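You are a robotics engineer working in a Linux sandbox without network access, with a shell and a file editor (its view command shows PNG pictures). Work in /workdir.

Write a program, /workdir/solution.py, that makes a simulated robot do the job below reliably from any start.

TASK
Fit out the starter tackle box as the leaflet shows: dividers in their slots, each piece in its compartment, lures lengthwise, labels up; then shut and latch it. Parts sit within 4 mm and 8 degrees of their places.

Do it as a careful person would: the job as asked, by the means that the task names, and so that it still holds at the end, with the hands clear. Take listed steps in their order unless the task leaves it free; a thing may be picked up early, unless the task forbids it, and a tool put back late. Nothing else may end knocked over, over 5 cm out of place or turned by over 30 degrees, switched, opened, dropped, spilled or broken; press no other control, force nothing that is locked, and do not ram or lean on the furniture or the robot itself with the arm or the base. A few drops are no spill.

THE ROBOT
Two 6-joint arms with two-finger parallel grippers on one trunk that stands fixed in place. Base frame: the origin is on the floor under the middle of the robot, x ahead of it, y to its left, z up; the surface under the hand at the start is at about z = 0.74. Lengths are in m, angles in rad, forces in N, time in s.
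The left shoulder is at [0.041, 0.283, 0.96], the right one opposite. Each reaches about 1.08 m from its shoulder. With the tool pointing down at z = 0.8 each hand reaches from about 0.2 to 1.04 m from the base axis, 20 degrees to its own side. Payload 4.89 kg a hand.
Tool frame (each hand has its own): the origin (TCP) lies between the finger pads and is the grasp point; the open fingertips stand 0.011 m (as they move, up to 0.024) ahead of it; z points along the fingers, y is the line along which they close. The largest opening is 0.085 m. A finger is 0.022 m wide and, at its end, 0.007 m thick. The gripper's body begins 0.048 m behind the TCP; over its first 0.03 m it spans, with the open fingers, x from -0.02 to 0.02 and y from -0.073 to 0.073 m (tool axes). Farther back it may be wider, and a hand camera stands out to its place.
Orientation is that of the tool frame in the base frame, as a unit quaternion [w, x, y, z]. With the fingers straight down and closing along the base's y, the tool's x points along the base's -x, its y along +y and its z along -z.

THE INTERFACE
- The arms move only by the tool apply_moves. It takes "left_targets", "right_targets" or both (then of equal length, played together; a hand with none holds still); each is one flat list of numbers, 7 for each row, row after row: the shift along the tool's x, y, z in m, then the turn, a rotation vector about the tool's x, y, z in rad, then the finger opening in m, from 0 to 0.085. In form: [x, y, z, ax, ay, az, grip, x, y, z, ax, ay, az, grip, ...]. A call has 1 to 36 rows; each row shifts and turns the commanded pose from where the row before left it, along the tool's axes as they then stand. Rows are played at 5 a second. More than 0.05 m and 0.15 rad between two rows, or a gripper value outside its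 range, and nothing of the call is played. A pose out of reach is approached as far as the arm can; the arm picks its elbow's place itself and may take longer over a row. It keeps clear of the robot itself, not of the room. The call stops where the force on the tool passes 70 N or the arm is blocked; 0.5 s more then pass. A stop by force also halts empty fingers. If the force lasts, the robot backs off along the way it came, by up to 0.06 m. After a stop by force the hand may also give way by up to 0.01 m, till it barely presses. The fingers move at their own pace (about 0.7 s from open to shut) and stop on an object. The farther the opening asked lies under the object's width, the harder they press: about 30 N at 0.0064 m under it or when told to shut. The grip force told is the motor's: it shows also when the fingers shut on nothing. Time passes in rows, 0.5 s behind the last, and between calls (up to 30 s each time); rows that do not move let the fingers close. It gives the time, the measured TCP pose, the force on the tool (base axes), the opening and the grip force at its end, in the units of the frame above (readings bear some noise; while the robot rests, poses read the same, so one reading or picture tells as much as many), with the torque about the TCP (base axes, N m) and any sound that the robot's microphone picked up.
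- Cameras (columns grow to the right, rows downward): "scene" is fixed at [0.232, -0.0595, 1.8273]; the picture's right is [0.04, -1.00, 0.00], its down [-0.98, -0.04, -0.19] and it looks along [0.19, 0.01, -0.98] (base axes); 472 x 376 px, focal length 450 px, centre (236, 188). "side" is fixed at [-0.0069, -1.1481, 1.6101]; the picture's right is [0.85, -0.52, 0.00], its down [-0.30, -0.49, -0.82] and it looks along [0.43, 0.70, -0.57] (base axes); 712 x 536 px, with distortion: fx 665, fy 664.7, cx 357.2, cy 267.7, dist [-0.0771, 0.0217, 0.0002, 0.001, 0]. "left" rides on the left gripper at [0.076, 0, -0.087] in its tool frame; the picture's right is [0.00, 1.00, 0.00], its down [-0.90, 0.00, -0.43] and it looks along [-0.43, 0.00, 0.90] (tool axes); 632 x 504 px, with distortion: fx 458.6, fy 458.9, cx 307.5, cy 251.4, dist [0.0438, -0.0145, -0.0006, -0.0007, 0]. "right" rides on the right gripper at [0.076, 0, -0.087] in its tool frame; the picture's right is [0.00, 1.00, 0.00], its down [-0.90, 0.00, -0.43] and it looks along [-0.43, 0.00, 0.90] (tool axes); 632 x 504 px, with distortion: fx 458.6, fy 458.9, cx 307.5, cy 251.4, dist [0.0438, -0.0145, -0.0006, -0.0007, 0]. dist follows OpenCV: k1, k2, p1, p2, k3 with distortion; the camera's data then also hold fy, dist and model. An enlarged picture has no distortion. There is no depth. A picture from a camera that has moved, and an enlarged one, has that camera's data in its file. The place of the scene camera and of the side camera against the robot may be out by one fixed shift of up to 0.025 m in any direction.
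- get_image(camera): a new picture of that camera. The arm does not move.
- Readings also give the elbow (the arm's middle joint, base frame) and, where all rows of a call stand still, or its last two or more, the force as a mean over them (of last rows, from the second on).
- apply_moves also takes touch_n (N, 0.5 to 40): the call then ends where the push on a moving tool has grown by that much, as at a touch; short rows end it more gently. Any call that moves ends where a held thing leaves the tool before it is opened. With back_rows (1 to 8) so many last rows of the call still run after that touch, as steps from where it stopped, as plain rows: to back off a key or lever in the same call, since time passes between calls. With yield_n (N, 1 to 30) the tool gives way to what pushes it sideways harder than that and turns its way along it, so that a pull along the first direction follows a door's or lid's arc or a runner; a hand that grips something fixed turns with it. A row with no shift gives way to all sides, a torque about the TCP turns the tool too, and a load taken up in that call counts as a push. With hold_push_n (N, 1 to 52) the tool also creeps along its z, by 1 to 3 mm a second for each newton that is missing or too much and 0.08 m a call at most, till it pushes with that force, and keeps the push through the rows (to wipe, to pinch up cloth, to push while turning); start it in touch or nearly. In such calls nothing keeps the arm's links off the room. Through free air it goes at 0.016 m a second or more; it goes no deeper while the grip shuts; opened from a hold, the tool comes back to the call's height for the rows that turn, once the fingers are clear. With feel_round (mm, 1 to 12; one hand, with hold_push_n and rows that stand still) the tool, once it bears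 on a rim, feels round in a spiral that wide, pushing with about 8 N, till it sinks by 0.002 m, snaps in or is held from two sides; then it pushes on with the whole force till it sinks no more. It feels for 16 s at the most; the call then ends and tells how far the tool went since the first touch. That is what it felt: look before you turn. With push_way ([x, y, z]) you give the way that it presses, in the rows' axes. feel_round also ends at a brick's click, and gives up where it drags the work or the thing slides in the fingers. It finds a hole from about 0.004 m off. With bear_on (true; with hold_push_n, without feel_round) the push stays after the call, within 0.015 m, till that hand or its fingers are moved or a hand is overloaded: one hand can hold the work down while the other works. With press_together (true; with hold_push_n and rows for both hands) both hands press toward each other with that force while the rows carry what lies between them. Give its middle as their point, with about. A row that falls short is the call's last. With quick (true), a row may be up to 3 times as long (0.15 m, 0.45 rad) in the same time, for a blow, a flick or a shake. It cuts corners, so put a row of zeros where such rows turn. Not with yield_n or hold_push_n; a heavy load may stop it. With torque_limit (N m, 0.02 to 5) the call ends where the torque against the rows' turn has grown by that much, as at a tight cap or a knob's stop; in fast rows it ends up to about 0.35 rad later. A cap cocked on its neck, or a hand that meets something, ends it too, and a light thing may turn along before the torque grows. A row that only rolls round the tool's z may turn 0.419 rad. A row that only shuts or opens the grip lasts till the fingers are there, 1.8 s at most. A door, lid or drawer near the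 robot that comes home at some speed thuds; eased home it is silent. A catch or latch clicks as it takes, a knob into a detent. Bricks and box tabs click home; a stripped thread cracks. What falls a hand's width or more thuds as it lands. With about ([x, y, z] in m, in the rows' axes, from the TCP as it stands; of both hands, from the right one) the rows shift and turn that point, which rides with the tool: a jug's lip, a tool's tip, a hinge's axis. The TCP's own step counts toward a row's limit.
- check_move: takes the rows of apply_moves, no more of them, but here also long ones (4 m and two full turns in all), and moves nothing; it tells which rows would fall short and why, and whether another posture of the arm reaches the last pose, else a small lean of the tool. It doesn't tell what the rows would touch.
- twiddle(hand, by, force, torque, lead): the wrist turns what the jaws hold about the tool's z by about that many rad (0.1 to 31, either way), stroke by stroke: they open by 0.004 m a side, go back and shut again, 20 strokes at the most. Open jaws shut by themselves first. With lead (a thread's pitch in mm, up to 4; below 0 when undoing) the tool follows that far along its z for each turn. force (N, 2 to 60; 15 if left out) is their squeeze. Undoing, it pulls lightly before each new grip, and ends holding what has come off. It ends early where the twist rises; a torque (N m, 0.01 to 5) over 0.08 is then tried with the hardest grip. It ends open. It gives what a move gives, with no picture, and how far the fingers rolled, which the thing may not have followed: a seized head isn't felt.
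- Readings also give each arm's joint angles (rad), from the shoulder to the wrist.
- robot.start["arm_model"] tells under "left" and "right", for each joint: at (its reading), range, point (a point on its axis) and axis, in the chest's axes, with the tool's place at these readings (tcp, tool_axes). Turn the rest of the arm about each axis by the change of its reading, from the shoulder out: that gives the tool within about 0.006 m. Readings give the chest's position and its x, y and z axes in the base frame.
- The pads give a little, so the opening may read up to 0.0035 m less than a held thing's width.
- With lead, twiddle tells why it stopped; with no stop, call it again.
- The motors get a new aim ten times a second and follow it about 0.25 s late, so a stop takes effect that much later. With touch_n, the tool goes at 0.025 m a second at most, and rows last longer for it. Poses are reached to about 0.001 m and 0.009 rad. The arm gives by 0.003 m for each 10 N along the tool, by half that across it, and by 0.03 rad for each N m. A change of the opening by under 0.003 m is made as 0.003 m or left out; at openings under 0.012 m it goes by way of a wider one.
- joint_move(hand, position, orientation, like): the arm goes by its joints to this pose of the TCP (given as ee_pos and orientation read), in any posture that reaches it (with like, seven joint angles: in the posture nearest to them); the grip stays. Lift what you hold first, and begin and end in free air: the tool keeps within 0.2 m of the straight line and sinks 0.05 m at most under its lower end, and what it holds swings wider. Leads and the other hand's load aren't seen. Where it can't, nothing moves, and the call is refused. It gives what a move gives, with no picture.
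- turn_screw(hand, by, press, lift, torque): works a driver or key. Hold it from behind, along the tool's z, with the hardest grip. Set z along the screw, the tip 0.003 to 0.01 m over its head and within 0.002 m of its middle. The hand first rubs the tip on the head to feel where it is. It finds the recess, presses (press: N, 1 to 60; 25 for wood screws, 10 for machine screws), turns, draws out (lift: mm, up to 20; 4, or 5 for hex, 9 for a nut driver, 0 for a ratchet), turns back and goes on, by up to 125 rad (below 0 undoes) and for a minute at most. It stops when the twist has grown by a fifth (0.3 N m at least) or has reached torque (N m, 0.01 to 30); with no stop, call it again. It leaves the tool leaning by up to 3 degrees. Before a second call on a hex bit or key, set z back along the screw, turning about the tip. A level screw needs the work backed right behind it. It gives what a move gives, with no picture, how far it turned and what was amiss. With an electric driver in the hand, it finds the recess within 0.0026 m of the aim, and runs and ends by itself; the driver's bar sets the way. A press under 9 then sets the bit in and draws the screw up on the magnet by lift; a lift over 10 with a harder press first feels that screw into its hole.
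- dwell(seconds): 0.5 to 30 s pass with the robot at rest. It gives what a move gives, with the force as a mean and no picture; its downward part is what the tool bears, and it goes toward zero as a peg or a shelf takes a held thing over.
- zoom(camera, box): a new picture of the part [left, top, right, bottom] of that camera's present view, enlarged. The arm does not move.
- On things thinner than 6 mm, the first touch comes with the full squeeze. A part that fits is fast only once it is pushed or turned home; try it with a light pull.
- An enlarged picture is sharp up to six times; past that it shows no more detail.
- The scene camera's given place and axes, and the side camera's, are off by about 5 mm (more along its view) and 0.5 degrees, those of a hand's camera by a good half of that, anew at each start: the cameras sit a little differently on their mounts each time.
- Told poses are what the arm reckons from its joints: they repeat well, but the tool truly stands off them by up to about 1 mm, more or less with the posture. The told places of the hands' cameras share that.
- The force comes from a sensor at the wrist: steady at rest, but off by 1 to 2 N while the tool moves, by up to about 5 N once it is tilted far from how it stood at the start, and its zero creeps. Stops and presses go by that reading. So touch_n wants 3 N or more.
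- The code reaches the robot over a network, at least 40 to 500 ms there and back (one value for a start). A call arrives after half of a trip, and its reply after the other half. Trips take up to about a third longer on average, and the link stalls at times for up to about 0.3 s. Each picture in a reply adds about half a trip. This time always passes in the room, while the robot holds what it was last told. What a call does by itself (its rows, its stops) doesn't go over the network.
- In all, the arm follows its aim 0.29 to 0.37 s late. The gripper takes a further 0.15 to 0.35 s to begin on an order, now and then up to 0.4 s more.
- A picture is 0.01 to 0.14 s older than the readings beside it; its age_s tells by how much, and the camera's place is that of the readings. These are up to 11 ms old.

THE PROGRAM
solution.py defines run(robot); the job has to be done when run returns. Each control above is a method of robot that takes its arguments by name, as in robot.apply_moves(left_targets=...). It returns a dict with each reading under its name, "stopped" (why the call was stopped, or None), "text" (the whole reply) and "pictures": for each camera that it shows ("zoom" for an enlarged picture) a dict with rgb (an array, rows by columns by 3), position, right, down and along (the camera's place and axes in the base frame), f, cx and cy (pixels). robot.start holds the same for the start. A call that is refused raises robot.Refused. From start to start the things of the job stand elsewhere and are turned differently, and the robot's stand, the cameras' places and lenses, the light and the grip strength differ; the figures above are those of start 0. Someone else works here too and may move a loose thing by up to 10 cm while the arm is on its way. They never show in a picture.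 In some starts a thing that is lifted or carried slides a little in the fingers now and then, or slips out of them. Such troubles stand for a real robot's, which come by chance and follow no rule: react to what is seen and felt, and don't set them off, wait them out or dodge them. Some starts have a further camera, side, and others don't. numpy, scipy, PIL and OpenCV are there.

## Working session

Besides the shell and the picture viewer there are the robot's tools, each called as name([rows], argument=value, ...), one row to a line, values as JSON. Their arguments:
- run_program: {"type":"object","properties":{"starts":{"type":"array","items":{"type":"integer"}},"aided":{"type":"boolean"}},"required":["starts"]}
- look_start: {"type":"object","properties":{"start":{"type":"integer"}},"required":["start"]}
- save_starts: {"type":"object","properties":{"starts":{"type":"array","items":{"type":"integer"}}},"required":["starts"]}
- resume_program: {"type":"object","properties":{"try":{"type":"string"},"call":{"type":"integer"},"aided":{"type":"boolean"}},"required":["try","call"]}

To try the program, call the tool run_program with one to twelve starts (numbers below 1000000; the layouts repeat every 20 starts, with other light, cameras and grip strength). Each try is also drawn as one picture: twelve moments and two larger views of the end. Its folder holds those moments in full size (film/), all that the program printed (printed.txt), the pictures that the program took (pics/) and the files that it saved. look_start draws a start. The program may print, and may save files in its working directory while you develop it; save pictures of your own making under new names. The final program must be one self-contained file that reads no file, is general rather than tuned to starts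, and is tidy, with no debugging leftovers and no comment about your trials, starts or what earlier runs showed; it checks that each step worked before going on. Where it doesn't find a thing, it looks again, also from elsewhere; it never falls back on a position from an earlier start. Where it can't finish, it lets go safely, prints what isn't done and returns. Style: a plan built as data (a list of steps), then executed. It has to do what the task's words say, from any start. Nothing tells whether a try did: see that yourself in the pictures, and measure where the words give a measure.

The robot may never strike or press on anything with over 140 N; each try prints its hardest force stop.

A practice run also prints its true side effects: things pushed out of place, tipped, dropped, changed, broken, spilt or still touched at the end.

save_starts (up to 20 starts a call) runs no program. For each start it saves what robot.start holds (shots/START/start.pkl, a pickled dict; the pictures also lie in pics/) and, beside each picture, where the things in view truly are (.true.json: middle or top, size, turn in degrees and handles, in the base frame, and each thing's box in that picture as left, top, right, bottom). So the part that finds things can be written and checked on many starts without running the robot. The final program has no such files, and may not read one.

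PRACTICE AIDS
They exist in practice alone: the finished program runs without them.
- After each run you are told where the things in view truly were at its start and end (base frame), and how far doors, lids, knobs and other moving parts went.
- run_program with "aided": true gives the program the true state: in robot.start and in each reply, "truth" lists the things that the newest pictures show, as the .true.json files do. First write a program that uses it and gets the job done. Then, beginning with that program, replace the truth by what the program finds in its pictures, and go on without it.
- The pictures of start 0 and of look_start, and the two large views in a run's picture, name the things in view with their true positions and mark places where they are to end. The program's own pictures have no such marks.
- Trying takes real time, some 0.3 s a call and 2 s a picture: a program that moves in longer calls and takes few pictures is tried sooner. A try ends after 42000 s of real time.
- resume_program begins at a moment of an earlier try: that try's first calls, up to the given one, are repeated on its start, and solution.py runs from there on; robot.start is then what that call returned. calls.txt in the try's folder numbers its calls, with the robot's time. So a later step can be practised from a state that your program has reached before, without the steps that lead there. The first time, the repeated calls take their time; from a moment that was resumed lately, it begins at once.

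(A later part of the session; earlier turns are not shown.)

```bash
cd /workdir; cat src/24_survey.py; sed -n 1,144p src/20_picture.py | grep -n "def \|class " ; cat dev/ev.py | head -60
```

```text
# ---------------------------------------------------------------- finding things from afar

class Chart:
    """Several pictures laid together as a plan of the table."""

    def __init__(self, pictures, centre=(0.65, -0.05), half=(0.50, 0.75), step=0.003):
        self.pictures, self.step = pictures, step
        self.points = Frame(*centre, 0).world(grid(*half, step, 0))
        self.wanted = np.ones(self.points.shape[:2], bool)
        self.levels = {}

    def layer(self, colours, height):
        """How much of the colours shows at a height, and how well each place is seen."""
        if height not in self.levels:
            self.levels[height] = [p.tones(self.points + [0, 0, height]) for p in self.pictures]
        views = self.levels[height]
        count = sum(free.astype(np.float32) for _, free in views)
        total = sum(likeness(tones, *np.atleast_1d(colours)) * free for tones, free in views)
        return total / np.maximum(count, 1), np.minimum(count, 1)

    def match(self, model, yaws=(0.0,)):
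        """The best place for a model, and its score. The model is a list of
        (colour, height, points, weight); unseen points count for nothing."""
        layers = [self.layer(colour, height) for colour, height, _, _ in model]
        best = (None, -np.inf)
        for yaw in yaws:
            score = 0
            for (share, _), (_, _, points, weight) in zip(layers, model):
                cells = np.round(points @ spin(yaw)[:2, :2].T / self.step).astype(int)
                reach = abs(cells).max()
                kernel = np.zeros((2 * reach + 1,) * 2, np.float32)
                np.add.at(kernel, tuple((cells + reach).T), weight / len(cells))
                score = score + cv2.filter2D(share, -1, kernel, borderType=cv2.BORDER_CONSTANT)
            score = np.where(self.wanted, score, -1)
            index = np.unravel_index(score.argmax(), score.shape)
            if score[index] > best[1]:
                best = Frame(*self.points[index][:2], yaw), float(score[index])
        return best

    def rule_out(self, frame, half):
        self.wanted &= ~Frame(*frame.xy, frame.yaw).covers(self.points, half)


def patch(half_u, half_v, centre=(0.0, 0.0)):
    return grid(half_u, half_v, 0.001, 0)[..., :2].reshape(-1, 2) + centre


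def oval_band(half_u, half_v, inner, outer):
    """Points between two ovals, `inner` and `outer` wider than the given one."""
    points = patch(half_u + outer, half_v + outer)
    inside = [np.hypot(*(points / (np.array([half_u, half_v]) + max(more, 1e-4 - half_v))).T) <= 1
              for more in (inner, outer)]
    return points[inside[1] & ~inside[0]]


def frame_band(half, inner, outer):
    points = patch(*(half + outer))
    return points[(abs(points) > half + inner).any(1)]


def find_table(chart):
    """The middle of the table top, and half its size."""
    wood, seen = chart.layer("wood", 0.0)
    x, y = chart.points[:, 0, 0], chart.points[0, :, 1]
    middle = abs(y) < 0.45
    near = x[np.argmax(wood[:, middle].sum(1) > 0.4 * np.maximum(seen[:, middle].sum(1), 20))]
    front = (x > near) & (x < near + 0.3)
    across = y[wood[front].mean(0) > 0.3]
    centre, half = np.array([[near + TABLE_DEPTH / 2, (across.max() + across.min()) / 2],
                             [TABLE_DEPTH / 2, np.ptp(across) / 2]])
    return Frame(*centre, 0), half


def find_leaflet(chart):
    model = [(colour, z, patch(0.008, 0.014, (x, y)), 1 / len(LEAFLET_MARKS))
             for colour, x, y, z in LEAFLET_MARKS]
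    return chart.match(model, np.arange(-0.8, 0.8, 0.02))


def find_box(chart, yaws=np.arange(-np.pi, np.pi, 0.05)):
    model = [("olive", RIM, patch(*BOX_HALF), 0.7), ("olive", RIM, frame_band(BOX_HALF, 0.004, 0.03), -0.7),
             ("orange", 0.02, patch(0.025, 0.012, (0, -0.113)), 0.3)]
    return chart.match(model, yaws)


def find_wooden(chart, half):
    """The rack or the bar, whose wood is redder than the table's."""
    model = [("rack", 0.015, patch(*half), 1.0), ("rack", 0.015, frame_band(half, 0.005, 0.02), -1.0),
             ("wood", 0.015, patch(*half), -1.0)]
    return chart.match(model, np.arange(-np.pi, 0, 0.04))


def find_part(chart, part):
    if part is DIVIDER:
        return chart.match([(GLARING.colours, 0.015, patch(0.008, 0.008), 1.0)])
    half = np.array([part.length, part.width]) * ((0.42, 0.36) if part.kind == "lure" else 0.5)
    model = [(part.colours, 0.015, oval_band(*half, -1, -0.001), 1.0),
             (part.colours, 0.015, oval_band(*half, 0.006, 0.016), -1.5)]
    return chart.match(model, np.arange(0, np.pi, 0.15) if part.kind == "lure" else (0.0,))


3:class Picture:
8:    def __init__(self, data, tool, opening, fix, load, table):
21:    def correct(self, fix):
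25:    def hide(self, balls):
33:    def cover(self, block, margin):
42:    def project(self, points):
52:    def rays(self, pixels):
58:    def slide(self, points, z):
63:    def sample(self, points):
75:    def tint_of(self, logs):
79:    def tints(self, points):
84:    def tones(self, points):
90:def tones_of(tint, light):
95:def table_colour(logs, usual=None):
109:def likeness(tones, *colours):
122:def finger_outline(opening):
132:def grid(half_u, half_v, step, z):
139:def peak_offset(values, index):
import sys,glob,re,collections
for f in sorted(glob.glob(f'/workdir/runs/{sys.argv[1]}_start*/events.txt')):
    s=f.split('start')[1].split('/')[0]
    if len(sys.argv)>2 and s not in sys.argv[2:]: continue
    C=collections.Counter(); last=''
    for l in open(f):
        l=l.rstrip()
        if ' > ' in l: last=l.split()[0]; continue
        if l.startswith('  '):
            m=re.search(r'(MISS.*|LOCERR \w+ \w*|BOX False.*|heard: (?!click).*|STOP (?!.*(sank|held from)).{0,70}|Error.*)',l)
            if m: C[m[1][:80]]+=1
        elif l: C[l[:130]]+=1
    print('==',s,'t',last,'; '.join(k+(f' x{n}' if n>1 else '') for k,n in C.items()))
```

```bash
cd /workdir; grep -n "solids\|hides\|cover" dev/t_fallen.py; sed -n 1,90p src/20_picture.py | sed -n 3,75p; grep -n "self.go(" src/*.py | grep -v "rest=\|grip=" | head -20; grep -n "first_clear(" src/*.py
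```

```text
11:    job=state(run,s,E[0],L); job.seen.pop(n,None); P=[mkpic(e) for e in E]; [p.cover(b,.006) for p in P for b in job.blocks() if b.name in('lid','leaflet')]; c=np.array(t['centre']); t0=time.time(); RAT=[]
12:    for p in P: p.hides=job.hidden
class Picture:
    """A hand camera's picture. `fix` corrects the camera's told place: a shift and a
    turn in its own axes. The hand itself and what it holds are masked out; `hides`
    may be set to a function that tells which other points are out of sight."""

    def __init__(self, data, tool, opening, fix, load, table):
        self.tool, self.hides = tool, None
        self.told = np.array(data["position"]), np.c_[data["right"], data["down"], data["along"]]
        self.lens = np.array(data.get("dist", np.zeros(5)), float)
        self.focal = np.array([data["f"], data.get("fy", data["f"])])
        self.middle = np.array([data["cx"], data["cy"]])
        self.logs = np.log(cv2.GaussianBlur(data["rgb"].astype(np.float32), (0, 0), 0.7) + 6)
        self.correct(np.zeros(6))
        self.free = np.ones(self.logs.shape[:2], np.float32)
        self.hide(np.r_[finger_outline(opening), load])
        self.correct(fix)
        self.table = table_colour(self.logs[::4, ::4][self.free[::4, ::4] > 0], table)

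    def correct(self, fix):
        self.position = self.told[0] + self.told[1] @ fix[:3]
        self.axes = self.told[1] @ turn(fix[3:])

    def hide(self, balls):
        for ball in placed(balls, self.tool[None])[0]:
            depth = (ball[:3] - self.position) @ self.axes[:, 2]
            if depth > 0.03:
                u, v = self.project(ball[:3])
                radius = 1.15 * self.focal[0] * ball[3] / depth
                cv2.circle(self.free, (int(u), int(v)), int(radius) + 2, 0, -1)

    def cover(self, block, margin):
        """Masks out what a block hides."""
        lattice = np.array(list(product(np.linspace(-1, 1, 9), repeat=3)))
        points = block.centre + (lattice * (block.half + margin)) @ block.axes.T
        points = points[(points - self.position) @ self.axes[:, 2] > 0.02]
        if len(points):
            hull = cv2.convexHull(np.round(self.project(points)).astype(np.int32))
            cv2.fillConvexPoly(self.free, hull, 0)

    def project(self, points):
        seen = (np.asarray(points) - self.position) @ self.axes
        x, y = np.moveaxis(seen[..., :2] / np.maximum(seen[..., 2:], 1e-3), -1, 0)
        k1, k2, p1, p2, k3 = self.lens
        r = np.minimum(x * x + y * y, 1.5)
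        gain = 1 + r * (k1 + r * (k2 + r * k3))
        bent = np.stack([x * gain + 2 * p1 * x * y + p2 * (r + 2 * x * x),
                         y * gain + 2 * p2 * x * y + p1 * (r + 2 * y * y)], -1)
        return self.middle + self.focal * bent

    def rays(self, pixels):
        matrix = np.array([[self.focal[0], 0, self.middle[0]], [0, self.focal[1], self.middle[1]],
                           [0, 0, 1]])
        flat = cv2.undistortPoints(np.array(pixels, float).reshape(-1, 1, 2), matrix, self.lens)
        return np.c_[flat[:, 0], np.ones(len(flat))] @ self.axes.T

    def slide(self, points, z):
        """Where the lines of sight through the points cross the level z."""
        sight = np.asarray(points) - self.position
        return self.position + sight * ((z - self.position[2]) / sight[..., 2])[..., None]

    def sample(self, points):
        """Log colours at the points, and whether each one is in view."""
        pixels = self.project(points).astype(np.float32)
        shape = pixels.shape[:-1]
        pixels = np.resize(pixels, (-(-pixels.size // 1024), 512, 2))
        colours = cv2.remap(self.logs, pixels, None, cv2.INTER_LINEAR, borderMode=cv2.BORDER_REPLICATE)
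        free = cv2.remap(self.free, pixels, None, cv2.INTER_LINEAR)
        count = int(np.prod(shape))
        free = free.ravel()[:count].reshape(shape) > 0.99
        return (colours.reshape(-1, 3)[:count].reshape(*shape, 3),
                free & ~self.hides(self, points) if self.hides else free)

    def tint_of(self, logs):
src/44_job.py:209:                self.go(hand, above)
src/44_job.py:256:        self.go(giver, give)
src/46_job.py:18:                self.go(hand, goals[turn_by])
src/46_job.py:21:                    self.go(hand, self.over_place(turn_by, rise))
src/40_bench.py:51:    def first_clear(self, hand, poses, *left_out, opening=None):
src/40_bench.py:86:            tool = self.first_clear(hand, (tool for tool in views if self.in_sight(point, tool)), opening=grip)
src/40_bench.py:192:            view = self.first_clear(hand, [view, moved(view, [0, 0, 0.04])])
src/44_job.py:140:        lookout = self.first_clear(hand, [moved(hover, spin(hover[5]) @ [*offset, 0]) for offset in offsets])
src/44_job.py:208:            if self.first_clear(hand, [above]) is not None:
src/46_job.py:74:                        and self.first_clear(hand, [above], opening=opening) is not None):
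```

```bash
cd /workdir; cat dev/t_fallen.py | cut -c1-330; cat dev/common.py | cut -c1-260
```

```text
exec(open('/workdir/dev/drops.py').read())
rng=np.random.default_rng(1); runs=sys.argv[1].split(','); mode=sys.argv[2]; half=int(sys.argv[3]); ims=[]
cv2.setNumThreads(1)
_fp=fit_part
def fit_part(*a):
    r=_fp(*a)
    if a[-1] is rate_fallen: RAT.append(r[1])
    return r
for k,(run,s,n,E,t,L) in enumerate(drops(runs)):
    if k%2!=half or (len(sys.argv)>4 and PIECES[n].kind not in sys.argv[4]): continue
    job=state(run,s,E[0],L); job.seen.pop(n,None); P=[mkpic(e) for e in E]; [p.cover(b,.006) for p in P for b in job.blocks() if b.name in('lid','leaflet')]; c=np.array(t['centre']); t0=time.time(); RAT=[]
    for p in P: p.hides=job.hidden
    S=job.blocks('box','lid','leaflet','latch','shelf')+wall_blocks(job.box)+[part_block(k,f) for k,f in job.seen.items()]
    place=Frame(*c[:2]+rng.uniform(-.04,.04,2),0)
    if mode=='absent':
        T=[x for e in E for x in e['truth'] if x['name']!='divider' and 'box' not in x['name']]
        S+=[Block('x',np.array(x['centre']),spin(np.radians(x['yaw'])),np.array([x['size'][0],x['size'][1],x['foot_top_z'][1]-x['foot_top_z'][0]])/2) for x in T]
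        n=list(PIECES)[(k*4+1)%9]
    part,f=fit_fallen(P,PIECES[n],place,S,job.ground)
    print(s,n,t['tilt'],np.array(RAT),'-' if f is None else '%s tilt %.0f yaw %.0f axis %d'%((centre_of(part,f)-c)*1e3,np.degrees(np.arccos(f.axes[2,2])),np.degrees(wrap(f.yaw-np.radians(t['yaw']))),part.axis*1e3),'%.0fs'%(time.time()-t0),flush=True)
import sys,time; sys.path.insert(0,'/workdir')
import tools; exec(tools.src())
np.set_printoptions(precision=2,suppress=True,linewidth=170)
def named(truth):
    out={}; k=0; c=0
    for t in truth:
        n=t['name']
        if n=='divider': n=f'divider {k}'; k+=1
        elif n=='crankbait': n=('green crankbait','purple crankbait')[c]; c+=1
        elif 'box' in n: n='box'
        elif 'sinker' in n: n='sinker'
        out[n]=t
    return out
def tframe(t): return Frame(*t['centre'][:2],np.radians(t['yaw']))
def surveys():
    for run in ('008','012'):
        for s,L in tools.logs(run).items():
            yield s,[Picture(e['pic'],e['tool'],e['gap']) for e in L if e['name']=='survey'],named(L[0]['truth'])
def named(truth):
    out={}; k=1; c=0
    for t in truth:
        n=t['name']
        if n=='divider': n=f'divider {k}'; k+=1
        elif n=='crankbait': n=('green crankbait','purple crankbait')[c]; c+=1
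        elif n.endswith('tackle box'): n='box'
        elif 'sinker' in n: n='sinker'
        out[n]=t
    return out
def rgb(e):
    r=e['pic']['rgb']; return r if r.ndim==3 else cv2.imdecode(r,1)[...,::-1].copy()
def mkpic(e,hide=True):
    d=dict(e['pic']); d['rgb']=rgb(e); p=Picture(d,e['tool'],e['gap'],e['fix'],e['load'] if hide else np.zeros((0,4)),e['wood']); p.data=d; return p
import glob,pickle
def load(run,s): return pickle.load(open(glob.glob(f'/workdir/runs/{run}_start{s}/log.pkl')[0],'rb'))
def starts(run): return sorted(int(f.split('start')[1].split('/')[0]) for f in glob.glob(f'/workdir/runs/{run}_start*/log.pkl'))
def relog(run,s):
    L=load(run,s)
    for hand in HANDS:
        E=[e for e in L if e['hand']==hand]; S=[e for e in E if e['name'] in('views_of_table','survey_pictures')][:5 if run!='020' else 4]
        w=np.median([mkpic({**e,'wood':None}).table for e in S],0)
        for e in E: e['wood']=w
    return L
def fake(run,s,e,L):
    """a Job in the state of log entry e"""
    class R: start=tools.start(0)
    job=Job(R()); room=pickle.load(open(glob.glob(f'/workdir/runs/{run}_start{s}/room.pkl')[0],'rb'))
    job.table=(Frame(*room['table'][0],0),room['table'][1]); job.leaflet=Frame(*room['leaflet']); job.box=Frame(*e['box'])
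    T={}
    for x in L:
        if x['time']<=e['time'] and len([t for t in x['truth'] if t['name']=='divider'])==6: T.update(named(x['truth']))
    T0=named(L[0]['truth']); job.rack=Frame(*np.mean([T0[n]['centre'][:2] for n in DIVIDERS],0),np.radians(T0['divider 1']['yaw']))
    for n in PARTS:
        t=T[n]; job.seen[n]=Frame(*t['centre'][:2],np.radians(t['yaw'])+np.pi/2*(n in DIVIDERS),t['foot_top_z'][0]-TABLE)
    for h in HANDS: job.arms.aim[h]=PARK[h].copy()
    job.arms.aim[e['hand']]=e['tool'].copy()
    return job
def state(run,s,e,L=None):
    class R: start=tools.start(0)
    job=Job(R()); room=pickle.load(open(glob.glob(f'/workdir/runs/{run}_start{s}/room.pkl')[0],'rb'))
    job.table=(Frame(*room['table'][0],0),room['table'][1]); job.leaflet=Frame(*room['leaflet']); job.box=Frame(*e['box'])
    job.seen={n:frame_of(*v) for n,v in e['seen'].items()}; job.arms.aim={h:PARK[h].copy() for h in HANDS}; job.lid=e['lid']
    if e.get('rack'): job.rack=Frame(*e['rack'])
    elif L: T0=named(L[0]['truth']); job.rack=Frame(*np.mean([T0[n]['centre'][:2] for n in DIVIDERS],0),np.radians(T0['divider 1']['yaw']))
    return job
```

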